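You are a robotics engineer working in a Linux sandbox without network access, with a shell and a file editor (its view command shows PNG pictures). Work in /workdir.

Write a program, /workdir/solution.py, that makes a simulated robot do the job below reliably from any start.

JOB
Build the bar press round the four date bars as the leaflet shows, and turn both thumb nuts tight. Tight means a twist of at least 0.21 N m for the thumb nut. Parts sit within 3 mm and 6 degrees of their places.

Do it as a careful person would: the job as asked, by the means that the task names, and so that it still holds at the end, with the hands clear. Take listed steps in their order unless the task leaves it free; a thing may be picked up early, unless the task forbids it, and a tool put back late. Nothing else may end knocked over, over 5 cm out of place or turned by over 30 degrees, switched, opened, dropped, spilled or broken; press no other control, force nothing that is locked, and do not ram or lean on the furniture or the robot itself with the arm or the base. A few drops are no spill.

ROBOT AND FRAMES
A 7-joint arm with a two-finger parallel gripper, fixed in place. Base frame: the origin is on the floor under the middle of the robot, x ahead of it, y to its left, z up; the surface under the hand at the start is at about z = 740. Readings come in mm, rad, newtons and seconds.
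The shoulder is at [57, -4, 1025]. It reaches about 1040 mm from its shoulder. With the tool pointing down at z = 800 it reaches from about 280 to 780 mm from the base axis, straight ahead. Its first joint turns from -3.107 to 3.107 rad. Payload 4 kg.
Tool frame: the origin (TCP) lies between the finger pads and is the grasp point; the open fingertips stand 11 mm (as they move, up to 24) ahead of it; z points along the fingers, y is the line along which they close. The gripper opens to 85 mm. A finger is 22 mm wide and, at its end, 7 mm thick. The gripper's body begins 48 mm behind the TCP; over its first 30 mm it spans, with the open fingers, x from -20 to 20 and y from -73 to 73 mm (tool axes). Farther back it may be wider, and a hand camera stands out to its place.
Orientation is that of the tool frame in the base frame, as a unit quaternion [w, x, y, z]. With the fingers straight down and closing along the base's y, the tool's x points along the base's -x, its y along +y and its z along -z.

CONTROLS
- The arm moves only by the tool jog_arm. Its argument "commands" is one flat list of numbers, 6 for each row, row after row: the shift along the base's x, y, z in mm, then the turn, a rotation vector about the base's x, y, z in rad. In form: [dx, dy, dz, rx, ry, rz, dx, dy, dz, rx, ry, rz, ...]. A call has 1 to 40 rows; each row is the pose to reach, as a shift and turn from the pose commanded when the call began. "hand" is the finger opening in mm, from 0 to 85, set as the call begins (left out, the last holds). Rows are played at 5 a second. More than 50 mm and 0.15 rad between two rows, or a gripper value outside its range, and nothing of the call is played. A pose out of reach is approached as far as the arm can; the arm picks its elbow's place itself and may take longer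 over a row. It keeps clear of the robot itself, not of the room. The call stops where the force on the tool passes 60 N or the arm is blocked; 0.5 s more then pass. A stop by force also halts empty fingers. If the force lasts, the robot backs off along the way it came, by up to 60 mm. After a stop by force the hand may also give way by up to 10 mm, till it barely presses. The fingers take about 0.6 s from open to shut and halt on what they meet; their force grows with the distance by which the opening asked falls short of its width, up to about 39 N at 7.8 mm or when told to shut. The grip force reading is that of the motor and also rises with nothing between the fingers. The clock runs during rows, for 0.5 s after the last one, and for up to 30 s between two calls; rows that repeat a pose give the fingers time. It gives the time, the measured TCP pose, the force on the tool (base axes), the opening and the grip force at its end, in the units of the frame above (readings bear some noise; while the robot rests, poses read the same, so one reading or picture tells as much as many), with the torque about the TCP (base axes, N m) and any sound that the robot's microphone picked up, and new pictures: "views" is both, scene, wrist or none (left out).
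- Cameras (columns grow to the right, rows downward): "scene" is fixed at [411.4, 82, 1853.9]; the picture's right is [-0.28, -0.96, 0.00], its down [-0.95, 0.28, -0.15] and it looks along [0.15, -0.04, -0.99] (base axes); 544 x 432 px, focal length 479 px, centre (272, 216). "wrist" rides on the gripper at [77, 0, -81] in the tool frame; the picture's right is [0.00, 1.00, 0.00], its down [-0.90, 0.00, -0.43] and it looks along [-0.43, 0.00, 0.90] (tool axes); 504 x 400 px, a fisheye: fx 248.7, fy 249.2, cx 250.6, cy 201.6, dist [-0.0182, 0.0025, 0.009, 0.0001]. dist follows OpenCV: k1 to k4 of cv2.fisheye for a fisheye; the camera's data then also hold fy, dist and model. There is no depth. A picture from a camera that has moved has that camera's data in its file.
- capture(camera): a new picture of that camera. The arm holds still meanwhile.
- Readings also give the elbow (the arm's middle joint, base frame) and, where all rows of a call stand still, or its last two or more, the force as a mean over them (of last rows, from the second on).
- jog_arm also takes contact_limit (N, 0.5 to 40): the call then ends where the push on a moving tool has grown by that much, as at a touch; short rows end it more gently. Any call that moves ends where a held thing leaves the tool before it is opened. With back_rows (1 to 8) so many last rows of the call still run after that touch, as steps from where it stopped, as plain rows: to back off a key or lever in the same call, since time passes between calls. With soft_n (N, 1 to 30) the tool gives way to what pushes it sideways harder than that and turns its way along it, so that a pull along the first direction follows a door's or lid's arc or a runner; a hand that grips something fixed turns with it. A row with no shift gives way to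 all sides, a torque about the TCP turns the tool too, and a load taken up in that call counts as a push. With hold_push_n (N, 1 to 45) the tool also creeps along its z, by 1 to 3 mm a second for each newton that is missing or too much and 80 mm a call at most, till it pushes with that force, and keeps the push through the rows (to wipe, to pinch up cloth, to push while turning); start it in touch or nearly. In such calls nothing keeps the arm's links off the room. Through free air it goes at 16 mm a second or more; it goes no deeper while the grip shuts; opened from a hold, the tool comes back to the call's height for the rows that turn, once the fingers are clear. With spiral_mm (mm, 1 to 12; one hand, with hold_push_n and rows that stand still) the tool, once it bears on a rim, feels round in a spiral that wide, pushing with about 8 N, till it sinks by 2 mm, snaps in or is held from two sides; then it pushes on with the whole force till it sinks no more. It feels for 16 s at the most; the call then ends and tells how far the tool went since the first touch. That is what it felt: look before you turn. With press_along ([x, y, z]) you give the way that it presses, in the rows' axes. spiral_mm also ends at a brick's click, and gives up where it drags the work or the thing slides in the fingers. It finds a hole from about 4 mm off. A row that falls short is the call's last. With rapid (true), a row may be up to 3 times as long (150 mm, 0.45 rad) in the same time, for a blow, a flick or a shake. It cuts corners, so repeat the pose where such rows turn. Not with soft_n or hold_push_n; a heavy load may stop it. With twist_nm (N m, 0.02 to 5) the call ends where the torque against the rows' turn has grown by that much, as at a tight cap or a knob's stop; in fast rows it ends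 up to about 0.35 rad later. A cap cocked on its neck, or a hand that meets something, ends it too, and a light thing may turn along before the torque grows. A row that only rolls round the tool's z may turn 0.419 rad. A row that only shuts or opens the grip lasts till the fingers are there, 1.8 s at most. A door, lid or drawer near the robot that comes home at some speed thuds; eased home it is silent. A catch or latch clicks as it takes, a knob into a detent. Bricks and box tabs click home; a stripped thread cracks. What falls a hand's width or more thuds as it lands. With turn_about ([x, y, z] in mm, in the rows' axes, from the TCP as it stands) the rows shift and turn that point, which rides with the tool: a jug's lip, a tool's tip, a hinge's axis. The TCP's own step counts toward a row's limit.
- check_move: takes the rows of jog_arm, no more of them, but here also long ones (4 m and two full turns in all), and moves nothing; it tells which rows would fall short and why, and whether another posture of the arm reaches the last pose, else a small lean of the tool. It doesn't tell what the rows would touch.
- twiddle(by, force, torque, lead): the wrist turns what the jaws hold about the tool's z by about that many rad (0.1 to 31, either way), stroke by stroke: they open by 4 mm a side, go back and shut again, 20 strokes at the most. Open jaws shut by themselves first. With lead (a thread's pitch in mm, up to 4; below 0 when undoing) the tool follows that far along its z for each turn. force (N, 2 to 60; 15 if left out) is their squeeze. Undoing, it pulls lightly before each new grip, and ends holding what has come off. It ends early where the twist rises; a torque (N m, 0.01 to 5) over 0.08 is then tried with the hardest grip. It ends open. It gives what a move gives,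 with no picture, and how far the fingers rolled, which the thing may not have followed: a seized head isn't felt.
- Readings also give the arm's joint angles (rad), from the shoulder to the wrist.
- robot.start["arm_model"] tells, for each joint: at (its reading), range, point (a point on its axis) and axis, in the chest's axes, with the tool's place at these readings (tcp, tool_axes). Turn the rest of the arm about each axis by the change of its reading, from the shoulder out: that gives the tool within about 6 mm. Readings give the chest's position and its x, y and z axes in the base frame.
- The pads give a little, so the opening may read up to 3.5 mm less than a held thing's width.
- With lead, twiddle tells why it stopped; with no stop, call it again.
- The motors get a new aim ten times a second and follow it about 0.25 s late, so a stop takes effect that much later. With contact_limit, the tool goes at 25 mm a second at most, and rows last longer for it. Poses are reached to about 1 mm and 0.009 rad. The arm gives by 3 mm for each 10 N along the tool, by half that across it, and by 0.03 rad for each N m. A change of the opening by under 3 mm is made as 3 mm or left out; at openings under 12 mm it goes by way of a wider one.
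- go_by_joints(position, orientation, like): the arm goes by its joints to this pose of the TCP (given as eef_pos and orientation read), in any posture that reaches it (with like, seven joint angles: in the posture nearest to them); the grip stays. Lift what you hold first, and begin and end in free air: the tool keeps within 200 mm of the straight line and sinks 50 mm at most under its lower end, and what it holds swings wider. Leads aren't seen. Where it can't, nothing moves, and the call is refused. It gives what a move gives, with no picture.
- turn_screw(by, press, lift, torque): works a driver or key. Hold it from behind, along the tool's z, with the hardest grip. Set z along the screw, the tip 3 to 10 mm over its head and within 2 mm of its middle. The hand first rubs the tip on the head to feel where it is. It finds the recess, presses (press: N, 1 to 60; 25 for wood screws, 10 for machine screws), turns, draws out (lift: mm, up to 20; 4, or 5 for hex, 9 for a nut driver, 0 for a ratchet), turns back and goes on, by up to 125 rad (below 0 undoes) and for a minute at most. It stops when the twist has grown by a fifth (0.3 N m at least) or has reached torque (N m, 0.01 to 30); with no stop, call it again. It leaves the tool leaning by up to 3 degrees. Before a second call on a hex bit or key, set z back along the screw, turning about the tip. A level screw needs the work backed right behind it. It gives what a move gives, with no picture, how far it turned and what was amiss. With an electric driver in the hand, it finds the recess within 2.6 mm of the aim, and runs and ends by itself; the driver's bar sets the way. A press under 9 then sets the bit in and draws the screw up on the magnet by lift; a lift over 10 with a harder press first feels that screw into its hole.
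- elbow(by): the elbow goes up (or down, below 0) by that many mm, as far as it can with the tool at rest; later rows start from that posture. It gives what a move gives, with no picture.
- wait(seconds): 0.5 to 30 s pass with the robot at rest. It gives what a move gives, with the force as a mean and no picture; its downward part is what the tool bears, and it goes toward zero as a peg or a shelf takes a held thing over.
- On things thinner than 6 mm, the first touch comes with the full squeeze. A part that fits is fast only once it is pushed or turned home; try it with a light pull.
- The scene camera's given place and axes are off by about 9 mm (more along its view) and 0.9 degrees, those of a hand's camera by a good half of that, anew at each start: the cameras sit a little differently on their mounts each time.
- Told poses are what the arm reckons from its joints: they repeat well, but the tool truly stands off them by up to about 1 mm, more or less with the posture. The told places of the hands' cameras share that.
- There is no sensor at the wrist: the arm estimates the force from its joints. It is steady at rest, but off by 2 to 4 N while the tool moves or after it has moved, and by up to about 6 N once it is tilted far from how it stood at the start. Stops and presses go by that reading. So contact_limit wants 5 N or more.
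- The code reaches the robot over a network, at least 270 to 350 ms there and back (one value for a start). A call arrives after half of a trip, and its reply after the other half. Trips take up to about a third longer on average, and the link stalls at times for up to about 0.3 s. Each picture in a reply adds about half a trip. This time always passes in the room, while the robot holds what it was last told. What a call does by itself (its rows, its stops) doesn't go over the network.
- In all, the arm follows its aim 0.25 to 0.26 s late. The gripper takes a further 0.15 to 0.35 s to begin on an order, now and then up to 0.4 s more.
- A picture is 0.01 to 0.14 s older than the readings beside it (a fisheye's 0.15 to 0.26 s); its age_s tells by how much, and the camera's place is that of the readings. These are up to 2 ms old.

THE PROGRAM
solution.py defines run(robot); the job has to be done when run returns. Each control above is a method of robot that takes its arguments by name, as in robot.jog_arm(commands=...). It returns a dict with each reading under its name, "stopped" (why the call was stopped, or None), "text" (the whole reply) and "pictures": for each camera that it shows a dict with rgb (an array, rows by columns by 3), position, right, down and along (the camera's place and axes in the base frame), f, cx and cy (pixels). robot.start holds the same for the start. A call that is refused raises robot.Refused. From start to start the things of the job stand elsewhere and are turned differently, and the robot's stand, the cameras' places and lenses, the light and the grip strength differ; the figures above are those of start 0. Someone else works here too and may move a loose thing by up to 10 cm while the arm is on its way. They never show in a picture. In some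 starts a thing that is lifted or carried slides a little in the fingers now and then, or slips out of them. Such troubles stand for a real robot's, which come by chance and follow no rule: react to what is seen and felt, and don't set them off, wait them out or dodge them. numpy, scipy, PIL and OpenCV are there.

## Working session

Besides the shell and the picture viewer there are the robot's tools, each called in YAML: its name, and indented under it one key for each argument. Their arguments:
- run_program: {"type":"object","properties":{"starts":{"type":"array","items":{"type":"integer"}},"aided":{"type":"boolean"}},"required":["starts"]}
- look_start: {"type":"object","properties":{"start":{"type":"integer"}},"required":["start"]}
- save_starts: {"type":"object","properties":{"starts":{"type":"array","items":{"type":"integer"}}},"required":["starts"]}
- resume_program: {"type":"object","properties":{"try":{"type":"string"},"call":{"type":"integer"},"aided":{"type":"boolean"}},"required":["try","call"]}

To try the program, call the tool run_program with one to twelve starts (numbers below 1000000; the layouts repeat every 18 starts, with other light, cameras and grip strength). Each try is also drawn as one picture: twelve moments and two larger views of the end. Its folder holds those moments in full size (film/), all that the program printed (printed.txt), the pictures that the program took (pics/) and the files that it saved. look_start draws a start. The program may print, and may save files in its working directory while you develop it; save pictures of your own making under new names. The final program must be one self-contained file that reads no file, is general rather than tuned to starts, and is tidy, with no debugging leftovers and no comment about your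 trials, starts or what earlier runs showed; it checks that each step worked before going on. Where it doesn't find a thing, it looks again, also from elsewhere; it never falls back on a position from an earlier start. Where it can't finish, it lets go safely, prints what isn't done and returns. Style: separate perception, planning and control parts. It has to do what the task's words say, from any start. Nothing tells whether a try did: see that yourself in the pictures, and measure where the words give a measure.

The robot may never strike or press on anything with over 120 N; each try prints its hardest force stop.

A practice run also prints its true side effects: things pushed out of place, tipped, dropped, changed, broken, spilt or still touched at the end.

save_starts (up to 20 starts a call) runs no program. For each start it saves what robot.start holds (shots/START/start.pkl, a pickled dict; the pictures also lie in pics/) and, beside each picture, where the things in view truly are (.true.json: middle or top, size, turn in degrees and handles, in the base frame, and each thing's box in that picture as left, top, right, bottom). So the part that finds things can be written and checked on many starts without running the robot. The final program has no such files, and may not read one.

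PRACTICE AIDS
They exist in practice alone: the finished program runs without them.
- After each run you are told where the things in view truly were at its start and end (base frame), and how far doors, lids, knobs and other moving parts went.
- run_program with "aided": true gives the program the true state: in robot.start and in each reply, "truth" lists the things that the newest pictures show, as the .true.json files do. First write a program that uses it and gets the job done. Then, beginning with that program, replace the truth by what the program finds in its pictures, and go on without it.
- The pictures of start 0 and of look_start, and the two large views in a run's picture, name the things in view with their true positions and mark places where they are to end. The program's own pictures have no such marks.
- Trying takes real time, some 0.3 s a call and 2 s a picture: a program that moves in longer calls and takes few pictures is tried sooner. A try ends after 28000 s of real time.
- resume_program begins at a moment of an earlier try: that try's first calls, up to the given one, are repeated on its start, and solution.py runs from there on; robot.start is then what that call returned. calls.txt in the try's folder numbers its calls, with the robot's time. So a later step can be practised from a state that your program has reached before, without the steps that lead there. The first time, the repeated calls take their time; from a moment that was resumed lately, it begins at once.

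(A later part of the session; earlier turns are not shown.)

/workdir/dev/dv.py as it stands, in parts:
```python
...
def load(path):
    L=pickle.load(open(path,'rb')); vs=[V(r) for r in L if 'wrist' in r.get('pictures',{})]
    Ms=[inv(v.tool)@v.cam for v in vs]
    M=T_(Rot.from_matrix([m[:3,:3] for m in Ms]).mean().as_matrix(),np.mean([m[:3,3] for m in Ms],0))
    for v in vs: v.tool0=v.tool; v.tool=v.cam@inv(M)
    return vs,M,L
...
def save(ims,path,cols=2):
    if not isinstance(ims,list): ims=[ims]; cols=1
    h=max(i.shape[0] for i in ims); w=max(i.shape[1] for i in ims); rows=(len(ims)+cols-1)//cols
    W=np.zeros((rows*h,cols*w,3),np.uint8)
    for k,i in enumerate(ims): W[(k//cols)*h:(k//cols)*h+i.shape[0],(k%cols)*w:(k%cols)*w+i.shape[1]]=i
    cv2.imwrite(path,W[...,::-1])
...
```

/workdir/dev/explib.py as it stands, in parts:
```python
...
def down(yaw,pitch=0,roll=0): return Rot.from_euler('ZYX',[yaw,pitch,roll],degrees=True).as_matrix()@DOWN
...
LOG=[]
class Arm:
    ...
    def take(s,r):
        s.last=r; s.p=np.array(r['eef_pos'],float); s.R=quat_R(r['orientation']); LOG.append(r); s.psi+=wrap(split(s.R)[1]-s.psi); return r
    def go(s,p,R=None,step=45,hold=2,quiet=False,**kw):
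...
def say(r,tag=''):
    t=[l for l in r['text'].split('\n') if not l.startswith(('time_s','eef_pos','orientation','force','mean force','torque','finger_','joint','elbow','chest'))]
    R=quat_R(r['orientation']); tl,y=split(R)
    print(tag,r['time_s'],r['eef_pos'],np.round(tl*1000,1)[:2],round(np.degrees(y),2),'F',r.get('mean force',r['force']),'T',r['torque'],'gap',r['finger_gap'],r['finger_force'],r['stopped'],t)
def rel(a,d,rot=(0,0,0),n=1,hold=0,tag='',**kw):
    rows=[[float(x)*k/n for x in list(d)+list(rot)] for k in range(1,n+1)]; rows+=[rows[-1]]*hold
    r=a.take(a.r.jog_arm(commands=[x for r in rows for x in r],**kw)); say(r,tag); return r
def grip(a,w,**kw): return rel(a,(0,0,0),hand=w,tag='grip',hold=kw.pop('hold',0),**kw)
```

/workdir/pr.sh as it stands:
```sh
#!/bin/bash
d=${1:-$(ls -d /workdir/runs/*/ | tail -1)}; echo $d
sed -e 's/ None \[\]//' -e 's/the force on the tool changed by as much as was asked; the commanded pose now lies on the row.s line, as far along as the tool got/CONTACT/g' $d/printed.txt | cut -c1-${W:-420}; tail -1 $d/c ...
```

```bash
cd /workdir; W=230 ./pr.sh runs/008_start3 | sed -e 's/stopped in row.*/STOP/'
```

```text
runs/008_start3
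go [530.4 326.7 790. ] err [ 0.3 -0.4 -0.2] [ 4. -4. -4.] None [0.778, 0.892, 0.326, 1.367, -0.316, 0.93, -0.38] [1.0, 1.2, -0.2] 20.1 0.0
grip 276.6 [530.8, 326.5, 789.9] [ 4. -4.] 179.89 F [0.64, 1.37, -0.43] T [-0.15, 0.06, 0.03] gap 3.9 38.0
go [529.7  43.7 826. ] err [0.46 0.16 0.1 ] [-3.1  3.2  5.1] None [0.232, 0.649, 0.213, 1.728, -0.178, 0.787, 0.693] [0.0, 0.8, -1.3] 3.9 37.6
plate 286.3 [529.9, 44.5, 794.1] [-3.1  3.2] -144.11 F [-0.8, 0.5, 1.1] T [-0.24, -0.12, 0.06] gap 3.9 38.1 STOP
grip 287.9 [530.0, 44.6, 794.0] [-3.1  3.2] -144.11 F [-0.74, 0.62, 0.65] T [-0.23, -0.16, 0.06] gap 14.1 0.1
    [([471.0, 87.0, 767.0], -54.0, 0), ([495.0, 62.0, 781.0], -54.0, 20), ([508.0, 371.0, 764.0], -90.0, 0), ([511.0, 31.0, 767.0], -54.0, 0)]
go [486.4 282.7 790. ] err [ 0.2 -0.3 -0.2] [0. 0. 4.] None [0.759, 0.782, 0.29, 1.611, -0.29, 0.791, -0.34] [-0.2, 1.6, -1.4] 20.1 0.0
grip 298.0 [486.5, 282.5, 789.9] [0. 0.] -179.77 F [-0.27, 1.58, -1.39] T [-0.22, -0.03, 0.06] gap 3.9 38.1
go [412.5 132.  826. ] err [-0.66 -0.26 -0.1 ] [0.  0.  2.6] None [0.489, 0.492, 0.182, 2.058, -0.15, 0.602, 0.417] [0.2, 1.3, -0.6] 3.9 38.2
plate 307.2 [412.3, 131.1, 793.0] [0. 0.] -144.25 F [0.4, 0.1, 0.1] T [-0.07, 0.13, -0.28] gap 3.9 38.4 STOP
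grip 308.6 [412.4, 131.2, 792.9] [0. 0.] -144.25 F [0.47, 0.27, -0.23] T [-0.08, 0.11, -0.26] gap 14.1 0.1
    [([471.0, 87.0, 767.0], -54.0, 0), ([495.0, 62.0, 781.0], -54.0, 20), ([508.0, 370.0, 764.0], -90.0, 0), ([511.0, 31.0, 767.0], -54.0, 0), ([430.0, 144.0, 767.0], -54.0, 0)]
go [395.5 287.  784. ] err [ 0.4  0.5 -0.5] [ 6. -0.  2.] None [0.853, 0.681, 0.223, 1.871, -0.251, 0.614, -0.469] [-1.1, 0.9, -0.8] 44.7 0.1
grip 318.4 [396.1, 287.2, 783.7] [ 0. -2.] -179.89 F [-1.08, 1.34, -1.22] T [-0.35, 0.0, -0.17] gap 25.2 8.2
go [481.3  73.6 826. ] err [0.31 0.18 0.4 ] [ 2.6  5.  -1.2] None [0.284, 0.574, 0.166, 1.881, -0.147, 0.702, 0.588] [-0.1, 2.1, -0.4] 25.2 8.1
bar 326.1 [482.4, 73.9, 824.8] [3.2 3.1] -144.47 F [-0.4, 1.1, 0.2] T [-0.44, 0.17, -0.03] gap 25.2 8.7 STOP
 327.1 [481.3, 73.6, 825.7] [3.2 3.1] -144.47 F [-0.8, 1.2, -1.5] T [-0.34, -0.04, -0.13] gap 25.2 8.2
grip 329.0 [481.4, 73.7, 825.8] [3.2 3.1] -144.47 F [-0.79, 1.16, -1.22] T [-0.32, -0.04, -0.13] gap 30.9 0.0
    [([395.0, 342.0, 758.0], -90.0, 0), ([481.0, 72.0, 761.0], -55.0, 0)]
go [395.5 342.5 784. ] err [ 0.1 -0.4  0.2] [-0. -4.  2.] None [0.937, 0.735, 0.222, 1.738, -0.229, 0.691, -0.593] [-0.3, 0.0, -0.2] 44.7 0.0
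grip 339.1 [395.7, 342.2, 784.5] [ 2. -4.] -179.89 F [-0.52, 0.03, -0.11] T [0.0, 0.04, -0.07] gap 25.2 7.9
go [460.9 102.1 826. ] err [-0.21 -0.38  0.  ] [-7.5  3.9  2.6] None [0.356, 0.553, 0.148, 1.927, -0.113, 0.675, 0.482] [-0.1, 0.5, -0.5] 25.2 7.9
bar 348.1 [461.2, 102.5, 806.7] [-7.5  3.9] -144.25 F [-0.1, 0.0, 0.7] T [-0.15, 0.18, -0.08] gap 25.2 7.9 STOP
 349.2 [460.9, 102.5, 807.8] [-7.5  3.9] -144.25 F [1.3, 0.5, -1.3] T [-0.21, 0.38, -0.03] gap 25.2 7.8
grip 351.1 [461.0, 102.6, 807.8] [-7.5  3.9] -144.25 F [1.33, 0.49, -0.98] T [-0.22, 0.38, -0.03] gap 30.9 0.1
    [([460.0, 101.0, 761.0], -54.0, 0), ([481.0, 72.0, 761.0], -55.0, 0)]
go [406.5 436.5 784. ] err [-0.3  0.3  0. ] [1.9 2.1 3.9] None [0.998, 0.864, 0.183, 1.424, -0.185, 0.871, -0.634] [0.2, 0.3, 0.2] 44.7 0.1
grip 361.5 [406.3, 436.7, 784.2] [1.9 2.1] -172.78 F [0.19, 0.35, 0.4] T [-0.31, 0.15, 0.04] gap 25.2 8.0
go [501.7  45.2 826. ] err [ 0.14  0.24 -0.3 ] [ 0.6 -1.9  5.1] None [0.19, 0.599, 0.134, 1.831, -0.119, 0.719, 0.637] [-0.5, 2.2, -1.3] 25.2 8.8
bar 369.8 [502.3, 45.3, 824.6] [ 2.5 -1.3] -144.11 F [-0.7, -0.2, -0.1] T [-0.06, 0.07, -0.04] gap 25.2 8.0 STOP
 370.9 [502.3, 45.4, 825.3] [ 0.6 -1.9] -144.11 F [-0.1, 0.2, -1.4] T [-0.14, 0.13, 0.05] gap 25.2 7.9
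grip 372.6 [502.3, 45.4, 825.4] [ 3.1 -3.2] -144.11 F [-0.15, 0.19, -1.09] T [-0.13, 0.13, 0.07] gap 30.9 0.1
    [([502.0, 44.0, 761.0], 126.0, 0), ([460.0, 101.0, 761.0], -54.0, 0), ([481.0, 72.0, 761.0], -55.0, 0)]
go [455.5 517.5 776. ] err [-0.1  0.5  0.4] [ 2.   2.  -2.5] None [1.004, 1.075, 0.22, 0.965, -0.218, 1.121, -0.82] [0.2, 0.8, -0.2] 44.7 0.1
grip 383.5 [455.5, 518.0, 776.8] [ 2. -0.] 178.85 F [0.17, 0.79, -0.15] T [-0.17, 0.11, 0.02] gap 25.2 8.3
go [455.2 141.  826. ] err [ 0.83 -0.22 -0.2 ] [0.1 6.3 0.7] None [0.419, 0.564, 0.115, 1.904, -0.099, 0.686, 0.379] [-1.4, 0.3, -1.9] 25.2 8.3
bar 392.7 [455.2, 140.9, 806.7] [0.7 4.4] -144.36 F [0.1, 0.5, 0.5] T [-0.2, 0.17, 0.15] gap 25.2 8.2 STOP
 393.7 [455.8, 141.0, 807.5] [0.7 4.4] -144.36 F [1.1, 1.1, -0.7] T [-0.25, 0.28, 0.19] gap 25.2 8.4
grip 395.6 [455.8, 141.0, 807.6] [0.7 4.4] -144.36 F [1.05, 1.04, -0.38] T [-0.23, 0.28, 0.18] gap 30.9 0.2
    [([502.0, 44.0, 761.0], 126.0, 0), ([441.0, 130.0, 761.0], 125.0, 0), ([460.0, 101.0, 761.0], -54.0, 0), ([481.0, 72.0, 761.0], -55.0, 0)]
go [ 395.  -163.8  790. ] err [-0.5 -0.7  0.5] [-2.  -0.1 -1.8] None [-0.262, 0.578, 0.271, 2.098, -0.305, 0.503, 0.829] [-0.1, 0.4, -0.7] 36.0 0.1
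grip 405.7 [394.7, -164.6, 790.7] [-2.  -0.1] -176.1 F [-0.09, 0.4, -0.84] T [-0.08, -0.01, -0.11] gap 18.0 41.5
go [481.3  73.6 831. ] err [-0.29 -0.52 -0.2 ] [-0.6  1.9  2.6] None [0.262, 0.562, 0.131, 1.88, -0.106, 0.707, 0.553] [-0.5, 0.5, -0.6] 18.0 41.6
block 414.1 [481.4, 72.8, 817.4] [-1.3 -2.5] -144.36 F [-1.0, 1.3, 0.9] T [-0.24, -0.18, -0.24] gap 18.0 42.4 STOP
grip 415.9 [481.4, 72.9, 817.4] [-1.3 -2.5] -144.36 F [-0.88, 1.34, 0.29] T [-0.22, -0.16, -0.23] gap 23.7 0.2
    [([481.0, 74.0, 788.0], -55.0, 0), ([361.0, -230.0, 765.0], 108.0, 0), ([402.0, -280.0, 765.0], -86.0, 0), ([406.0, -338.0, 765.0], -86.0, 0)]
go [ 361.5 -230.3  790. ] err [-0.1 -0.1  0.1] [ 5.9  0.9 -1. ] None [-0.482, 0.588, 0.243, 2.072, -0.279, 0.518, 1.243] [-0.4, 1.8, 0.4] 35.7 0.0
grip 426.2 [361.5, -230.4, 790.3] [3.9 0.6] -161.58 F [-0.91, 1.54, 0.12] T [-0.37, -0.07, -0.06] gap 18.0 41.7
go [460.9 102.1 831. ] err [-0.01 -0.78 -0.5 ] [-0.6  1.9  0.7] None [0.305, 0.541, 0.086, 1.927, -0.07, 0.679, 0.445] [0.4, 1.0, -0.6] 0.0 34.4
block 434.4 [460.8, 101.6, 805.7] [-0.6  1.9] -144.36 F [0.0, 0.7, -1.0] T [0.0, 0.02, -0.15] gap 0.0 34.2
grip 436.4 [460.8, 101.9, 806.6] [-1.9 -0.6] -144.36 F [-0.88, 0.86, 0.49] T [-0.01, -0.12, -0.1] gap 24.0 0.0
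    [([482.0, 72.0, 788.0], -55.0, 0), ([364.0, -229.0, 765.0], 109.0, 0), ([402.0, -280.0, 765.0], -86.0, 0), ([406.0, -338.0, 765.0], -86.0, 0)]
go [ 402.5 -280.3  790. ] err [-0.5  0.6  0.1] [-0.1  4.  -1.8] None [-0.503, 0.674, 0.271, 1.864, -0.276, 0.642, 1.007] [0.7, 1.2, -0.2] 36.0 0.2
grip 446.8 [402.1, -279.8, 790.3] [-0.1  4. ] -176.1 F [0.48, 1.25, -0.09] T [-0.26, 0.33, 0.06] gap 18.0 42.0
go [501.7  45.2 831. ] err [ 0.34 -1.46  6.5 ] [ 8.2 -5.8  2.6] None [0.173, 0.576, 0.12, 1.822, -0.106, 0.745, 0.628] [-3.3, -1.5, 16.0] 18.0 41.6
block 454.8 [501.9, 44.2, 836.4] [ 3.1 -3.2] -144.36 F [-1.0, 0.6, -0.9] T [-0.27, -0.2, -0.02] gap 18.0 41.6 STOP
grip 456.6 [501.7, 45.2, 837.1] [ 3.1 -3.2] -144.36 F [-0.68, 0.13, -0.5] T [-0.04, -0.08, -0.03] gap 23.7 0.1
    [([482.0, 73.0, 788.0], -55.0, 0), ([364.0, -229.0, 765.0], 109.0, 0), ([506.0, 47.0, 792.0], -54.0, 6), ([406.0, -338.0, 765.0], -86.0, 0)]
go [ 406.5 -338.3  790. ] err [ 0.3  0.1 -0.7] [ 0.   0.  -1.8] None [-0.599, 0.738, 0.278, 1.714, -0.281, 0.728, 1.086] [-0.3, 1.5, 0.2] 35.7 0.0
grip 467.0 [407.0, -338.4, 789.7] [ 0.1 -2. ] -176.1 F [-0.45, 1.4, 0.39] T [-0.33, 0.02, -0.03] gap 18.0 41.7
go [440.5 130.5 831. ] err [ 0.26 -0.04  0.  ] [-3.8 -1.2 -1.2] None [0.382, 0.522, 0.073, 1.963, -0.056, 0.656, 0.347] [-1.1, 1.3, -0.3] 18.0 41.7
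block 476.6 [440.8, 130.6, 813.0] [-3.8 -1.2] -144.47 F [0.3, 2.3, -1.3] T [-0.64, 0.02, -0.04] gap 18.0 41.8 STOP
grip 478.4 [441.0, 130.7, 813.3] [-3.8 -1.2] -144.47 F [0.35, 2.3, -1.07] T [-0.64, 0.02, -0.04] gap 23.7 0.1
    [([482.0, 73.0, 788.0], -55.0, 0), ([364.0, -229.0, 765.0], 109.0, 0), ([506.0, 47.0, 792.0], -54.0, 6), ([441.0, 130.0, 788.0], -54.0, 0)]
go [ 585.5 -238.   775. ] err [ 0.5 -0.8  0.4] [ 0.2 -5.7 -4.4] None [-0.147, 0.956, 0.543, 1.36, -0.543, 0.969, -0.698] [0.7, 1.0, -0.5] 49.5 0.0
grip 491.0 [585.8, -238.9, 775.7] [ 0.2 -5.7] 93.65 F [0.64, 1.12, -0.14] T [-0.25, 0.3, -0.26] gap 27.9 42.4
go [471.1  87.8 910. ] err [-0.4  -0.35  0.  ] [6.3 3.5 2.5] None [0.571, 0.442, 0.515, 1.817, -0.269, 0.955, -0.887] [1.0, 1.4, -2.7] 27.9 41.7
go [471.1  87.8 876. ] err [ 0.8  -0.75  0.  ] [-2.7 -0.9  2.5] None [0.557, 0.497, 0.492, 1.864, -0.3, 0.855, -0.862] [0.2, 2.1, -2.5] 27.9 41.9
beam 500.8 [472.0, 87.4, 837.9] [-2.7 -0.9] 125.74 F [-0.2, -0.1, -2.8] T [0.06, 0.07, -0.21] gap 27.9 42.2 STOP
263 500.8 s jog_arm
```

View /workdir/runs/008_start3/film.png

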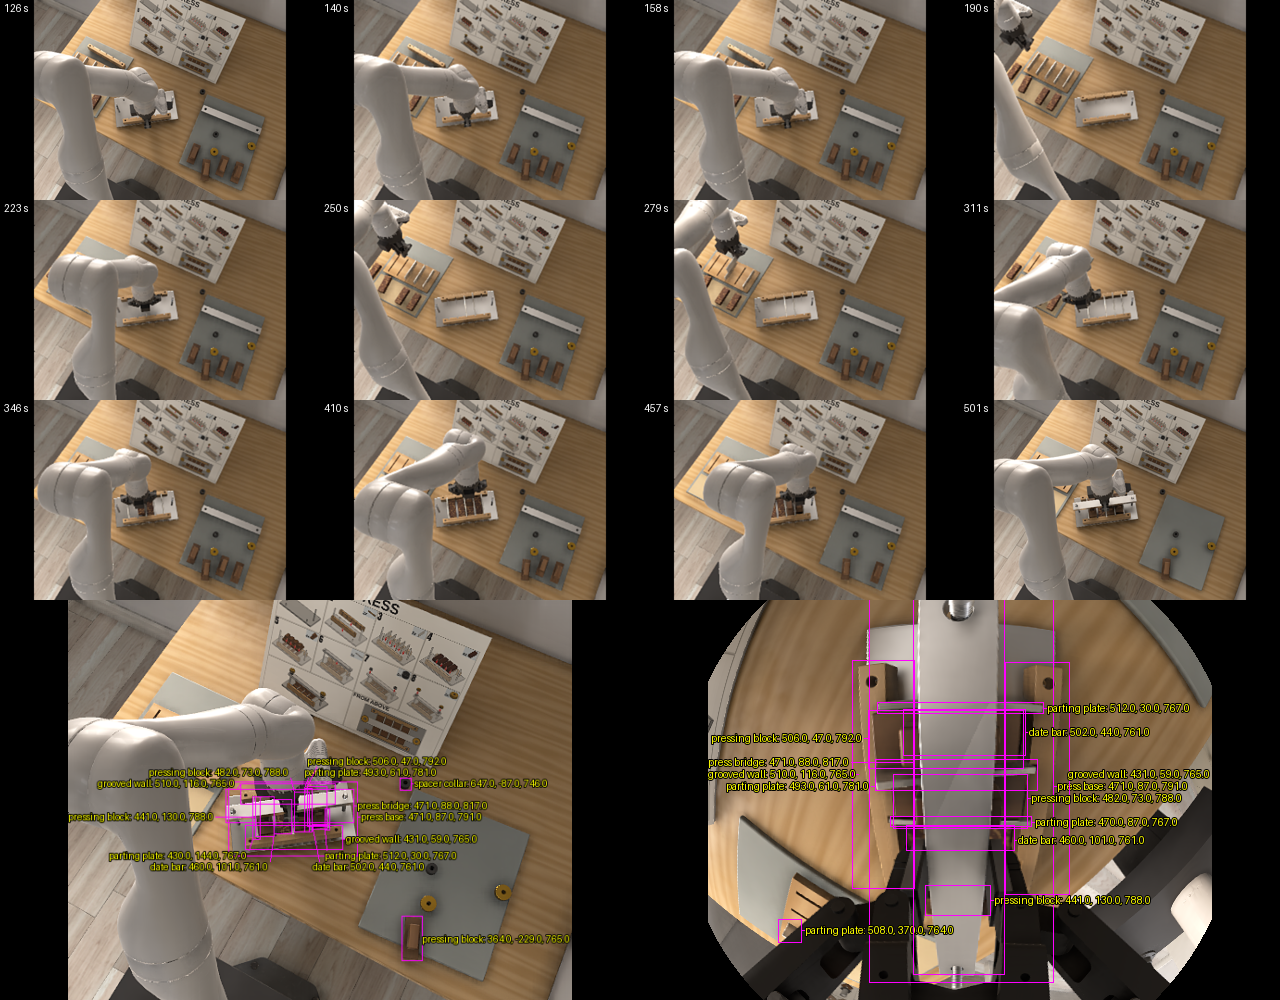

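```bash
cd /workdir; ls runs/008_start3/pics | grep png | tr '\n' ' '; python3 - <<'E'
import sys; sys.path.insert(0,'dev')
from dv import *
vs,M,L=load('runs/008_start3/log.pkl')
for i,v in enumerate(vs): print(i,v.r['eef_pos'],v.gap)
save([cv2.resize(vs[i].rgb,None,fx=1.3,fy=1.3,interpolation=cv2.INTER_CUBIC) for i in (2,3,4,26,27,28,42,44,45)],'tmp/a.png',3)
E
cat > dev/e5.py <<'E'
TH=-54.4; c,s=np.cos(np.radians(TH)),np.sin(np.radians(TH))
def B(x,y,z): return np.array([471.1+c*x-s*y,87.85+s*x+c*y,z])
def show(a,name):
    print('   ',[(t['name'],t['centre'],t['yaw'],t['tilt'],t['size']) for t in a.last['truth'] if name in t['name']])
def pick(a,p,yaw,w,shut=0):
    a.go((a.p[0],a.p[1],910),quiet=True); a.go((p[0],p[1],910),down(yaw),hand=w,quiet=True); a.go((p[0],p[1],p[2]+50),down(yaw),views='wrist',quiet=True); a.go(p,down(yaw))
    grip(a,shut,hold=2,views='wrist'); a.go((p[0],p[1],910),quiet=True)
def run(robot):
    a=Arm(robot); a.psi=np.radians(125.6)
    grip(a,40,hold=1)
    pick(a,(503.2,-208.7,774),180,40)
    a.go(B(108,0,910),down(180),views='wrist'); a.go(B(108,0,874),down(180),views='wrist')
    rel(a,(0,0,-30),n=10,contact_limit=6,tag='spacer',views='wrist'); grip(a,34,hold=1,views='wrist'); show(a,'spacer')
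    for p,x in (((436.6,-230.4,776),-108),((522.6,-349,776),108)):
        pick(a,p,180,48)
        a.go(B(x,0,910),down(180),views='wrist'); a.go(B(x,0,876),down(180),views='wrist')
        rel(a,(0,0,-14),n=7,contact_limit=6,tag='nut',views='wrist'); show(a,'nut')
        for k in range(3):
            r=a.take(robot.twiddle(by=6.28 if k==0 else 25,lead=1.25,torque=0.3)); say(r,'twiddle'); rel(a,(0,0,0),views='wrist'); show(a,'nut')
    a.go((a.p[0],a.p[1],950),views='both'); show(a,'nut')
    pickle.dump(LOG,open('log.pkl','wb'))
E
cat dev/explib.py dev/e5.py > solution.py
```

```text
186_wrist.png 189_wrist.png 191_wrist.png 195_wrist.png 197_wrist.png 200_wrist.png 203_wrist.png 206_wrist.png 208_wrist.png 212_wrist.png 214_wrist.png 217_wrist.png 221_wrist.png 224_wrist.png 226_wrist.png 229_wrist.png 233_wrist.png 236_wrist.png 238_wrist.png 242_wrist.png 245_wrist.png 248_wrist.png 250_wrist.png 254_wrist.png 257_wrist.png 260_wrist.png 262_wrist.png 266_wrist.png 268_wrist.png 271_wrist.png 273_wrist.png 276_wrist.png 279_wrist.png 282_wrist.png 284_wrist.png 287_wrist.png 289_wrist.png 293_wrist.png 295_wrist.png 298_wrist.png 300_wrist.png 304_wrist.png 306_wrist.png 308_wrist.png 309_wrist.png 310_wrist.png 0 [451.6, 119.7, 810.0] 15.9
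1 [530.4, 326.7, 839.9] 20.1
2 [530.8, 326.5, 789.9] 3.9
3 [530.2, 43.9, 826.1] 3.9
4 [530.0, 44.6, 794.0] 14.1
5 [486.4, 283.0, 840.3] 20.1
6 [486.5, 282.5, 789.9] 3.9
7 [411.8, 131.7, 825.9] 3.9
8 [412.4, 131.2, 792.9] 14.1
9 [395.4, 286.4, 834.0] 44.7
10 [396.1, 287.2, 783.7] 25.2
11 [481.6, 73.8, 826.4] 25.2
12 [481.4, 73.7, 825.8] 30.9
13 [396.0, 342.6, 834.4] 44.7
14 [395.7, 342.2, 784.5] 25.2
15 [460.7, 101.7, 826.0] 25.2
16 [461.0, 102.6, 807.8] 30.9
17 [406.7, 435.3, 833.5] 44.7
18 [406.3, 436.7, 784.2] 25.2
19 [501.8, 45.4, 825.7] 25.2
20 [502.3, 45.4, 825.4] 30.9
21 [455.1, 516.5, 825.7] 44.7
22 [455.5, 518.0, 776.8] 25.2
23 [456.0, 140.8, 825.8] 25.2
24 [455.8, 141.0, 807.6] 30.9
25 [395.5, -163.0, 839.9] 36.0
26 [394.7, -164.6, 790.7] 18.0
27 [481.0, 73.1, 830.8] 18.0
28 [481.4, 72.9, 817.4] 23.7
29 [361.4, -230.4, 839.9] 35.7
30 [361.5, -230.4, 790.3] 18.0
31 [460.9, 101.3, 830.5] 0.0
32 [460.8, 101.9, 806.6] 24.0
33 [403.0, -280.1, 839.6] 36.0
34 [402.1, -279.8, 790.3] 18.0
35 [502.0, 43.7, 837.5] 18.0
36 [501.7, 45.2, 837.1] 23.7
37 [406.2, -338.0, 840.7] 35.7
38 [407.0, -338.4, 789.7] 18.0
39 [440.8, 130.5, 831.0] 18.0
40 [441.0, 130.7, 813.3] 23.7
41 [585.8, -237.4, 824.7] 49.5
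42 [585.8, -238.9, 775.7] 27.9
43 [470.7, 87.5, 910.0] 27.9
44 [471.9, 87.1, 876.0] 27.9
45 [472.0, 87.4, 837.9] 27.9
```

View /workdir/tmp/a.png

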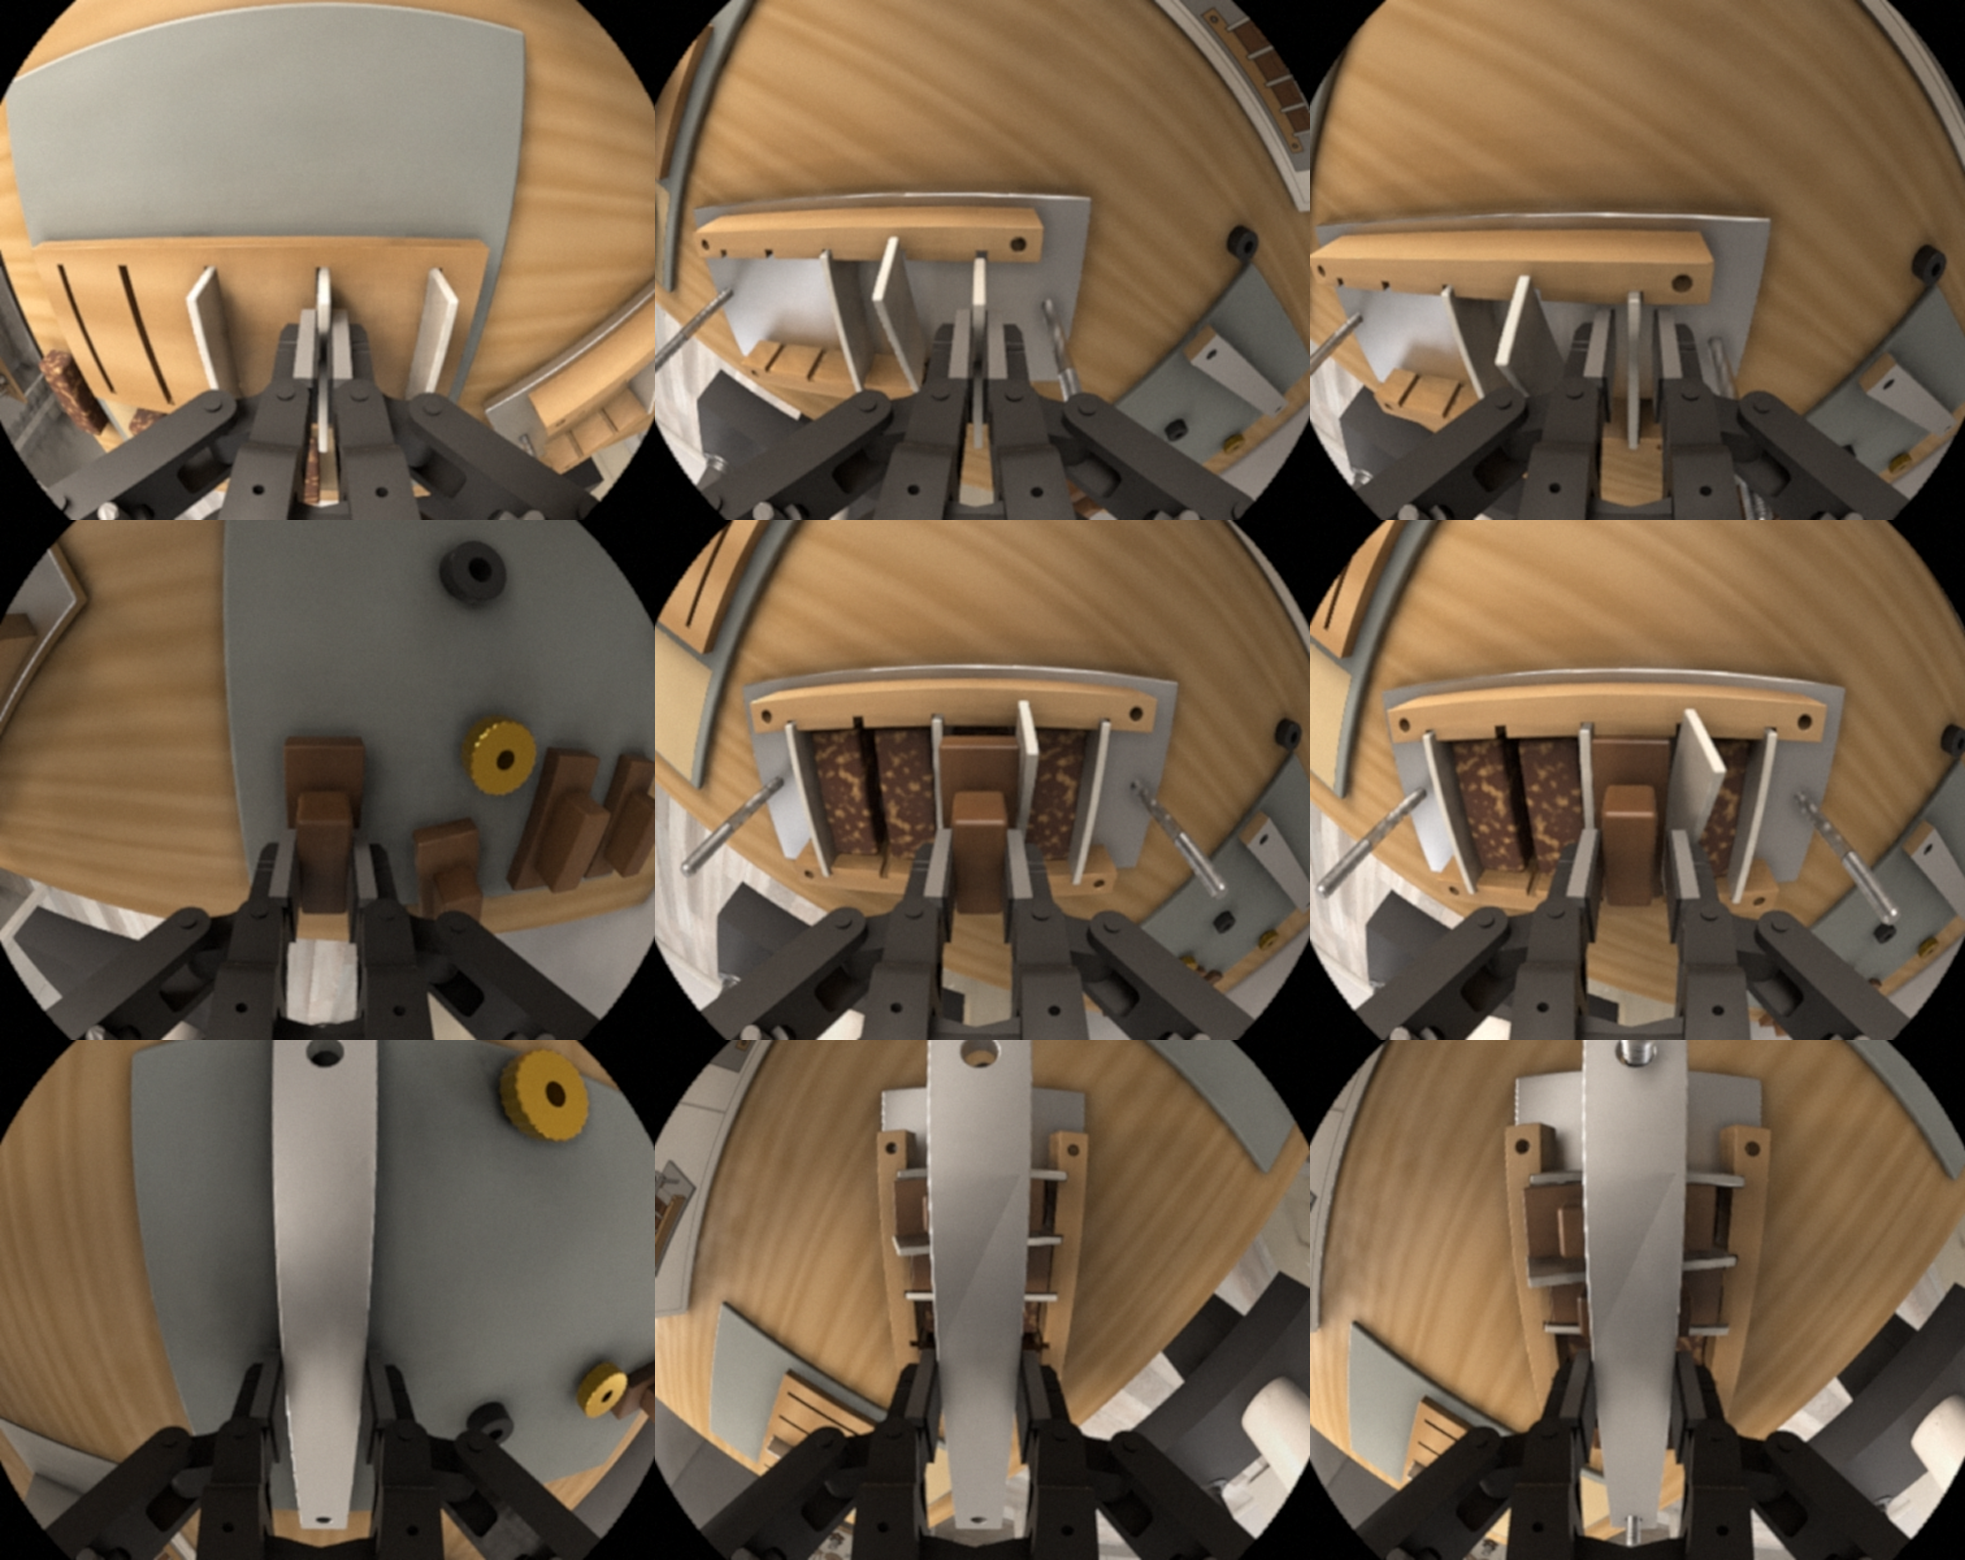

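resume_program:
  try: "runs/008_start3"
  call: 263
  aided: true

```text
start 3: the program ran to its end; ended at 624 s after 42 calls; force stops 2, the hardest at 136 N; side effects: none; picture: runs/009_start3/film.png
truly, at the start (base frame, mm): press base middle [471.0, 87.0, 791.0], turned -54.0 degrees; grooved wall middle [598.0, 350.0, 762.0], turned -94.0 degrees; grooved wall middle [638.0, 370.0, 762.0], turned 90.0 degrees; parting plate middle [508.0, 458.0, 764.0], turned -90.0 degrees; parting plate middle [508.0, 414.0, 764.0], turned -90.0 degrees; parting plate middle [508.0, 370.0, 764.0], turned -90.0 degrees; parting plate middle [508.0, 326.0, 764.0], turned -90.0 degrees; parting plate middle [508.0, 282.0, 764.0], turned -90.0 degrees; date bar middle [406.0, 436.0, 758.0], turned 97.0 degrees; pressing block middle [394.0, -164.0, 765.0], turned -86.0 degrees; date bar middle [437.0, 517.0, 750.0], turned 89.0 degrees; pressing block middle [361.0, -230.0, 765.0], turned 108.0 degrees; date bar middle [395.0, 342.0, 758.0], turned -90.0 degrees; pressing block middle [402.0, -280.0, 765.0], turned -86.0 degrees; date bar middle [395.0, 286.0, 758.0], turned -90.0 degrees; pressing block middle [406.0, -338.0, 765.0], turned -86.0 degrees
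truly, at the end (base frame, mm): press base middle [467.0, 86.0, 791.0], turned -52.0 degrees; grooved wall middle [505.0, 116.0, 765.0], turned 128.0 degrees; grooved wall middle [429.0, 56.0, 765.0], turned -52.0 degrees; parting plate middle [466.0, 85.0, 767.0], turned -52.0 degrees; parting plate middle [489.0, 59.0, 780.0], turned -51.0 degrees; parting plate middle [508.0, 370.0, 764.0], turned -90.0 degrees; parting plate middle [509.0, 30.0, 767.0], turned -52.0 degrees; parting plate middle [424.0, 141.0, 767.0], turned -52.0 degrees; date bar middle [406.0, 436.0, 758.0], turned 97.0 degrees; pressing block middle [392.0, -164.0, 765.0], turned -87.0 degrees; date bar middle [437.0, 517.0, 750.0], turned 89.0 degrees; pressing block middle [357.0, -234.0, 765.0], turned 104.0 degrees; date bar middle [402.0, 324.0, 758.0], turned -90.0 degrees; pressing block middle [407.0, -298.0, 765.0], turned -69.0 degrees; date bar middle [477.0, 73.0, 761.0], turned -52.0 degrees; pressing block middle [406.0, -339.0, 765.0], turned -85.0 degrees
one ['stops so far: 2, the hardest at 136 N']
    []
go [ 522.6 -349.   776. ] err [ 0.6 -0.1  0.5] [ 2.  2. -4.] None [-0.522, 0.922, 0.241, 1.33, -0.243, 0.922, 0.815] [0.5, 1.1, 0.9] 48.3 0.2
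grip 602.2 [523.3, -349.2, 776.7] [ 2. -0.] 179.77 F [0.53, 1.13, 0.64] T [-0.3, 0.25, -0.17] gap 28.8 42.0 None ['stops so far: 2, the hardest at 136 N']
go [534.   0. 910.] err [-0.47  0.36  0.4 ] [ 2.  2. -4.] None [0.176, 0.525, 0.271, 1.628, -0.161, 1.011, 0.143] [-0.2, 1.4, 0.2] 0.0 33.8
go [534.   0. 876.] err [ 0.63  0.06 -0.4 ] [2. 2. 4.] None [0.164, 0.574, 0.255, 1.67, -0.175, 0.92, 0.164] [-0.8, 0.3, 1.1] 0.0 33.9
nut 611.1 [534.1, -0.4, 865.6] [2. 2.] -179.77 F [-0.5, 1.7, 0.9] T [-0.35, 0.26, -0.06] gap 0.0 33.7 stopped in row 7: the force on the tool changed by as much as was asked; the commanded pose now lies on the row's line, as far along as the tool got ['stops so far: 2, the hardest at 136 N', "stopped in row 7: the force on the tool changed by as much as was asked; the commanded pose now lies on the row's line, as far along as the tool got"]
    []
twiddle 613.6 [534.4, -0.4, 865.6] [2. 2.] -179.77 F [0.01, 1.79, 0.08] T [-0.35, 0.27, -0.06] gap 0.0 33.1 the jaws are shut, and hold nothing ['stops so far: 2, the hardest at 136 N', 'fingers rolled: 0.0', 'strokes: 0', 'stopped: the jaws are shut, and hold nothing']
 614.7 [534.4, -0.4, 865.6] [2. 2.] -179.77 F [0.02, 1.76, 0.08] T [-0.36, 0.26, -0.06] gap 0.0 33.3 None ['stops so far: 2, the hardest at 136 N']
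    []
twiddle 617.3 [534.4, -0.4, 865.6] [2. 2.] -179.77 F [0.03, 1.76, 0.11] T [-0.35, 0.27, -0.06] gap 0.0 34.3 the jaws are shut, and hold nothing ['stops so far: 2, the hardest at 136 N', 'fingers rolled: 0.0', 'strokes: 0', 'stopped: the jaws are shut, and hold nothing']
 618.4 [534.4, -0.4, 865.6] [2. 2.] -179.77 F [0.03, 1.75, 0.1] T [-0.36, 0.26, -0.06] gap 0.0 33.8 None ['stops so far: 2, the hardest at 136 N']
    []
twiddle 620.9 [534.4, -0.4, 865.6] [2. 2.] -179.77 F [0.03, 1.76, 0.1] T [-0.35, 0.27, -0.06] gap 0.0 33.1 the jaws are shut, and hold nothing ['stops so far: 2, the hardest at 136 N', 'fingers rolled: 0.0', 'strokes: 0', 'stopped: the jaws are shut, and hold nothing']
 622.0 [534.4, -0.4, 865.6] [2. 2.] -179.77 F [0.03, 1.76, 0.08] T [-0.35, 0.27, -0.07] gap 0.0 33.8 None ['stops so far: 2, the hardest at 136 N']
    []
go [534.4  -0.4 950. ] err [-0.5  0.1  0.1] [-4. -4.  0.] None [0.176, 0.476, 0.269, 1.566, -0.134, 1.115, 0.129] [0.7, 0.8, -1.6] 0.0 33.7
    []
```

```bash
cd /workdir; W=400 ./pr.sh runs/009_start3 | sed -e 's/stopped in row.*/STOP/' | head -40; grep -v "jog_arm$" runs/009_start3/calls.txt | head -20
```

```text
runs/009_start3
grip 521.0 [442.1, 180.3, 824.5] [-39.1  21.1] 107.82 F [5.93, 2.5, 2.69] T [-0.16, 0.49, -0.15] gap 38.7 0.1 None ['stops so far: 2, the hardest at 136 N']
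go [ 503.2 -208.7  774. ] err [-0.8  0.   0.2] [ 4. -4.  6.] None [-0.513, 0.77, -0.103, 1.695, 0.108, 0.679, 0.36] [-0.7, -0.2, -0.5] 39.9 0.0
grip 531.6 [502.5, -208.7, 774.4] [ 4. -4.] -179.66 F [-0.67, -0.22, -0.41] T [0.02, -0.06, -0.02] gap 21.9 41.7 None ['stops so far: 2, the hardest at 136 N']
go [534.   0. 910.] err [ 0.03  0.46 -0.3 ] [ 2. -2.  4.] None [-0.117, 0.531, -0.173, 1.618, 0.101, 0.998, -0.084] [0.4, 1.2, -0.1] 21.9 42.3
go [534.   0. 874.] err [ 0.03 -0.44  0.5 ] [-2.  6. -6.] None [-0.106, 0.583, -0.159, 1.66, 0.113, 0.913, -0.101] [0.1, 0.0, -0.9] 21.9 41.8
spacer 539.5 [533.8, -0.6, 868.0] [-2.  8.] 179.66 F [-1.1, 0.7, 1.1] T [-0.06, -0.18, -0.04] gap 21.9 41.8 STOP
grip 541.2 [533.9, -0.6, 868.0] [-2.  6.] 179.66 F [-0.97, 0.77, 0.53] T [-0.04, -0.2, -0.04] gap 33.6 0.1 None ['stops so far: 2, the hardest at 136 N']
    []
go [ 436.6 -230.4  776. ] err [ 0.4 -0.6 -0.3] [-0. -2. -4.] None [-0.609, 0.698, -0.08, 1.864, 0.093, 0.581, 0.464] [0.3, 0.4, 0.3] 47.7 0.1
grip 550.6 [437.1, -231.0, 775.8] [-0. -2.] 179.77 F [0.1, 0.47, 0.36] T [-0.16, 0.11, -0.13] gap 29.1 42.0 None ['stops so far: 2, the hardest at 136 N']
go [408.2 175.7 910. ] err [-0.43  0.04 -0.2 ] [4. 2. 4.] None [0.244, 0.377, -0.286, 1.895, 0.129, 0.887, -0.59] [0.9, 1.8, -0.5] 29.1 42.0
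go [408.2 175.7 876. ] err [-0.03  0.34 -0.4 ] [4. 2. 4.] None [0.262, 0.435, -0.269, 1.944, 0.154, 0.782, -0.613] [-0.1, 0.8, -0.8] 29.1 41.7
nut 559.9 [408.7, 176.1, 869.3] [4. 2.] -179.77 F [0.3, 2.3, 0.1] T [-0.37, 0.23, -0.02] gap 28.8 42.2 STOP
    []
twiddle 583.3 [408.2, 176.7, 866.4] [-5.4  6.5] 169.9 F [1.24, 1.19, -0.09] T [-0.2, 0.26, -0.13] gap 0.0 33.1 the grip shut on nothing ['stops so far: 2, the hardest at 136 N', 'fingers rolled: 3.316', 'strokes: 2', 'stopped: the grip shut on nothing']
 584.4 [408.2, 176.7, 866.4] [-5.4  6.5] 169.9 F [1.24, 1.22, -0.08] T [-0.24, 0.27, -0.1] gap 0.0 33.7 None ['stops so far: 2, the hardest at 136 N']
    []
twiddle 586.9 [408.1, 176.7, 866.4] [-5.4  6.5] 169.9 F [1.24, 1.2, -0.09] T [-0.22, 0.26, -0.11] gap 0.0 33.7 the jaws are shut, and hold nothing ['stops so far: 2, the hardest at 136 N', 'fingers rolled: 0.0', 'strokes: 0', 'stopped: the jaws are shut, and hold nothing']
 588.0 [408.2, 176.7, 866.4] [-5.4  6.5] 169.9 F [1.23, 1.17, -0.1] T [-0.2, 0.27, -0.1] gap 0.0 32.9 None ['stops so far: 2, the hardest at 136 N']
    []
twiddle 590.5 [408.2, 176.7, 866.4] [-5.4  6.5] 169.9 F [1.2, 1.18, -0.12] T [-0.22, 0.27, -0.1] gap 0.0 33.6 the jaws are shut, and hold nothing ['stops so far: 2, the hardest at 136 N', 'fingers rolled: 0.0', 'strokes: 0', 'stopped: the jaws are shut, and hold nothing']
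 591.6 [408.2, 176.7, 866.4] [-5.4  6.5] 169.9 F [1.2, 1.16, -0.12] T [-0.21, 0.25, -0.11] gap 0.0 33.9 None ['stops so far: 2, the hardest at 136 N']
    []
go [ 522.6 -349.   776. ] err [ 0.6 -0.1  0.5] [ 2.  2. -4.] None [-0.522, 0.922, 0.241, 1.33, -0.243, 0.922, 0.815] [0.5, 1.1, 0.9] 48.3 0.2
grip 602.2 [523.3, -349.2, 776.7] [ 2. -0.] 179.77 F [0.53, 1.13, 0.64] T [-0.3, 0.25, -0.17] gap 28.8 42.0 None ['stops so far: 2, the hardest at 136 N']
go [534.   0. 910.] err [-0.47  0.36  0.4 ] [ 2.  2. -4.] None [0.176, 0.525, 0.271, 1.628, -0.161, 1.011, 0.143] [-0.2, 1.4, 0.2] 0.0 33.8
go [534.   0. 876.] err [ 0.63  0.06 -0.4 ] [2. 2. 4.] None [0.164, 0.574, 0.255, 1.67, -0.175, 0.92, 0.164] [-0.8, 0.3, 1.1] 0.0 33.9
nut 611.1 [534.1, -0.4, 865.6] [2. 2.] -179.77 F [-0.5, 1.7, 0.9] T [-0.35, 0.26, -0.06] gap 0.0 33.7 STOP
    []
twiddle 613.6 [534.4, -0.4, 865.6] [2. 2.] -179.77 F [0.01, 1.79, 0.08] T [-0.35, 0.27, -0.06] gap 0.0 33.1 the jaws are shut, and hold nothing ['stops so far: 2, the hardest at 136 N', 'fingers rolled: 0.0', 'strokes: 0', 'stopped: the jaws are shut, and hold nothing']
 614.7 [534.4, -0.4, 865.6] [2. 2.] -179.77 F [0.02, 1.76, 0.08] T [-0.36, 0.26, -0.06] gap 0.0 33.3 None ['stops so far: 2, the hardest at 136 N']
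    []
twiddle 617.3 [534.4, -0.4, 865.6] [2. 2.] -179.77 F [0.03, 1.76, 0.11] T [-0.35, 0.27, -0.06] gap 0.0 34.3 the jaws are shut, and hold nothing ['stops so far: 2, the hardest at 136 N', 'fingers rolled: 0.0', 'strokes: 0', 'stopped: the jaws are shut, and hold nothing']
 618.4 [534.4, -0.4, 865.6] [2. 2.] -179.77 F [0.03, 1.75, 0.1] T [-0.36, 0.26, -0.06] gap 0.0 33.8 None ['stops so far: 2, the hardest at 136 N']
    []
twiddle 620.9 [534.4, -0.4, 865.6] [2. 2.] -179.77 F [0.03, 1.76, 0.1] T [-0.35, 0.27, -0.06] gap 0.0 33.1 the jaws are shut, and hold nothing ['stops so far: 2, the hardest at 136 N', 'fingers rolled: 0.0', 'strokes: 0', 'stopped: the jaws are shut, and hold nothing']
 622.0 [534.4, -0.4, 865.6] [2. 2.] -179.77 F [0.03, 1.76, 0.08] T [-0.35, 0.27, -0.07] gap 0.0 33.8 None ['stops so far: 2, the hardest at 136 N']
    []
go [534.4  -0.4 950. ] err [-0.5  0.1  0.1] [-4. -4.  0.] None [0.176, 0.476, 0.269, 1.566, -0.134, 1.115, 0.129] [0.7, 0.8, -1.6] 0.0 33.7
284 583.3 s twiddle
286 586.9 s twiddle
288 590.5 s twiddle
299 613.6 s twiddle
301 617.3 s twiddle
303 620.9 s twiddle
```

View /workdir/runs/009_start3/film.png

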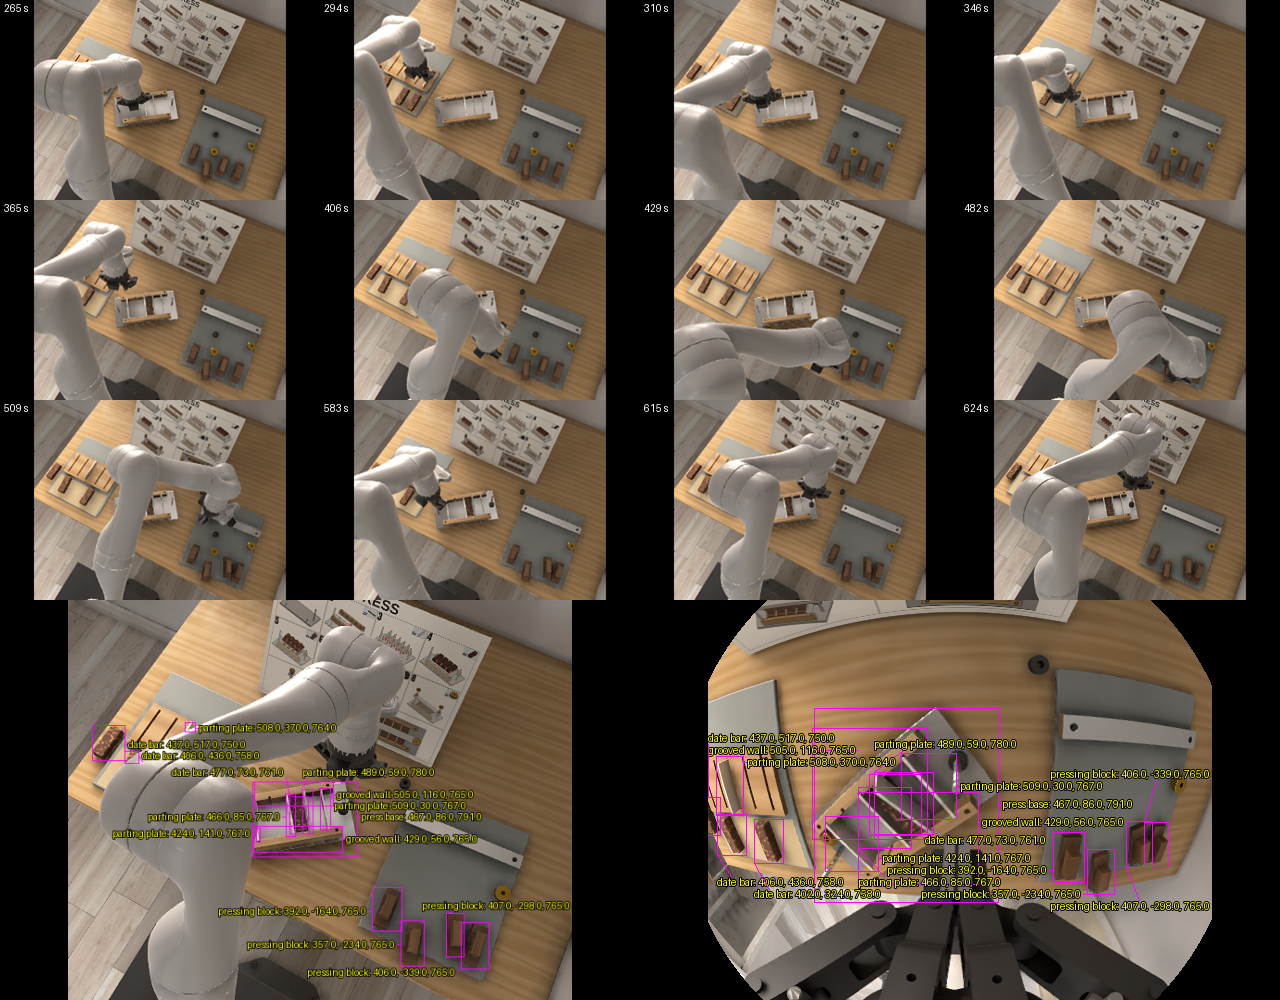

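```bash
cd /workdir; cat > dev/e5.py <<'E'
TH=-54.4; c,s=np.cos(np.radians(TH)),np.sin(np.radians(TH))
def B(x,y,z): return np.array([471.1+c*x-s*y,87.85+s*x+c*y,z])
def show(a,name):
    print('   ',[(t['name'],t['centre'],t['yaw'],t['tilt'],t['size']) for t in a.last['truth'] if name in t['name']])
def pick(a,p,yaw,w,shut=0):
    for k in range(3):
        a.go((a.p[0],a.p[1],910),quiet=True); a.go((p[0],p[1],910),down(yaw),hand=w,quiet=True); a.go((p[0],p[1],p[2]+50),down(yaw),views='wrist',quiet=True); a.go(p,down(yaw))
        grip(a,shut,hold=2,views='wrist'); a.go((p[0],p[1],910),quiet=True)
        if a.last['finger_gap']>5: return
def run(robot):
    a=Arm(robot)
    pick(a,(503.2,-208.7,774),180,40)
    a.go(B(108,0,910),down(180),views='wrist')
    for dx in (2.5,1.8,1.2,.6,0):
        a.go(B(108,0,874)+[dx,0,0],down(180),views='wrist')
        rel(a,(0,0,-20),n=7,contact_limit=6,tag=f'spacer {dx}'); a.go((a.p[0],a.p[1],876),quiet=True)
    a.go(B(108,0,910),quiet=True); a.go((503.2,-208.7,910),quiet=True); a.go((503.2,-208.7,785),quiet=True); rel(a,(0,0,-20),n=7,contact_limit=6); grip(a,40,hold=1)
    for p,x in (((436.6,-230.4,776),-108),((522.6,-349,776),108)):
        pick(a,p,180,48)
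        a.go(B(x,0,910),down(180),views='wrist')
        for dx in (2.5,1.8,1.2,.6,0) if x<0 else (1.2,):
            a.go((a.p[0],a.p[1],878),quiet=True); a.go(B(x,0,876)+[dx,0,0],down(180),views='wrist')
            rel(a,(0,0,-14),n=7,contact_limit=6,tag=f'nut {dx}'); 
        rel(a,(0,0,0),views='wrist'); show(a,'nut')
        for k in range(4 if x<0 else 2):
            r=a.take(robot.twiddle(by=6.28 if k==0 else 25,lead=1.25,torque=0.3)); say(r,'twiddle'); rel(a,(0,0,0),views='wrist'); show(a,'nut')
    a.go((a.p[0],a.p[1],950),views='both'); show(a,'nut')
    pickle.dump(LOG,open('log.pkl','wb'))
E
cat dev/explib.py dev/e5.py > solution.py
```

```text
(no output)
```

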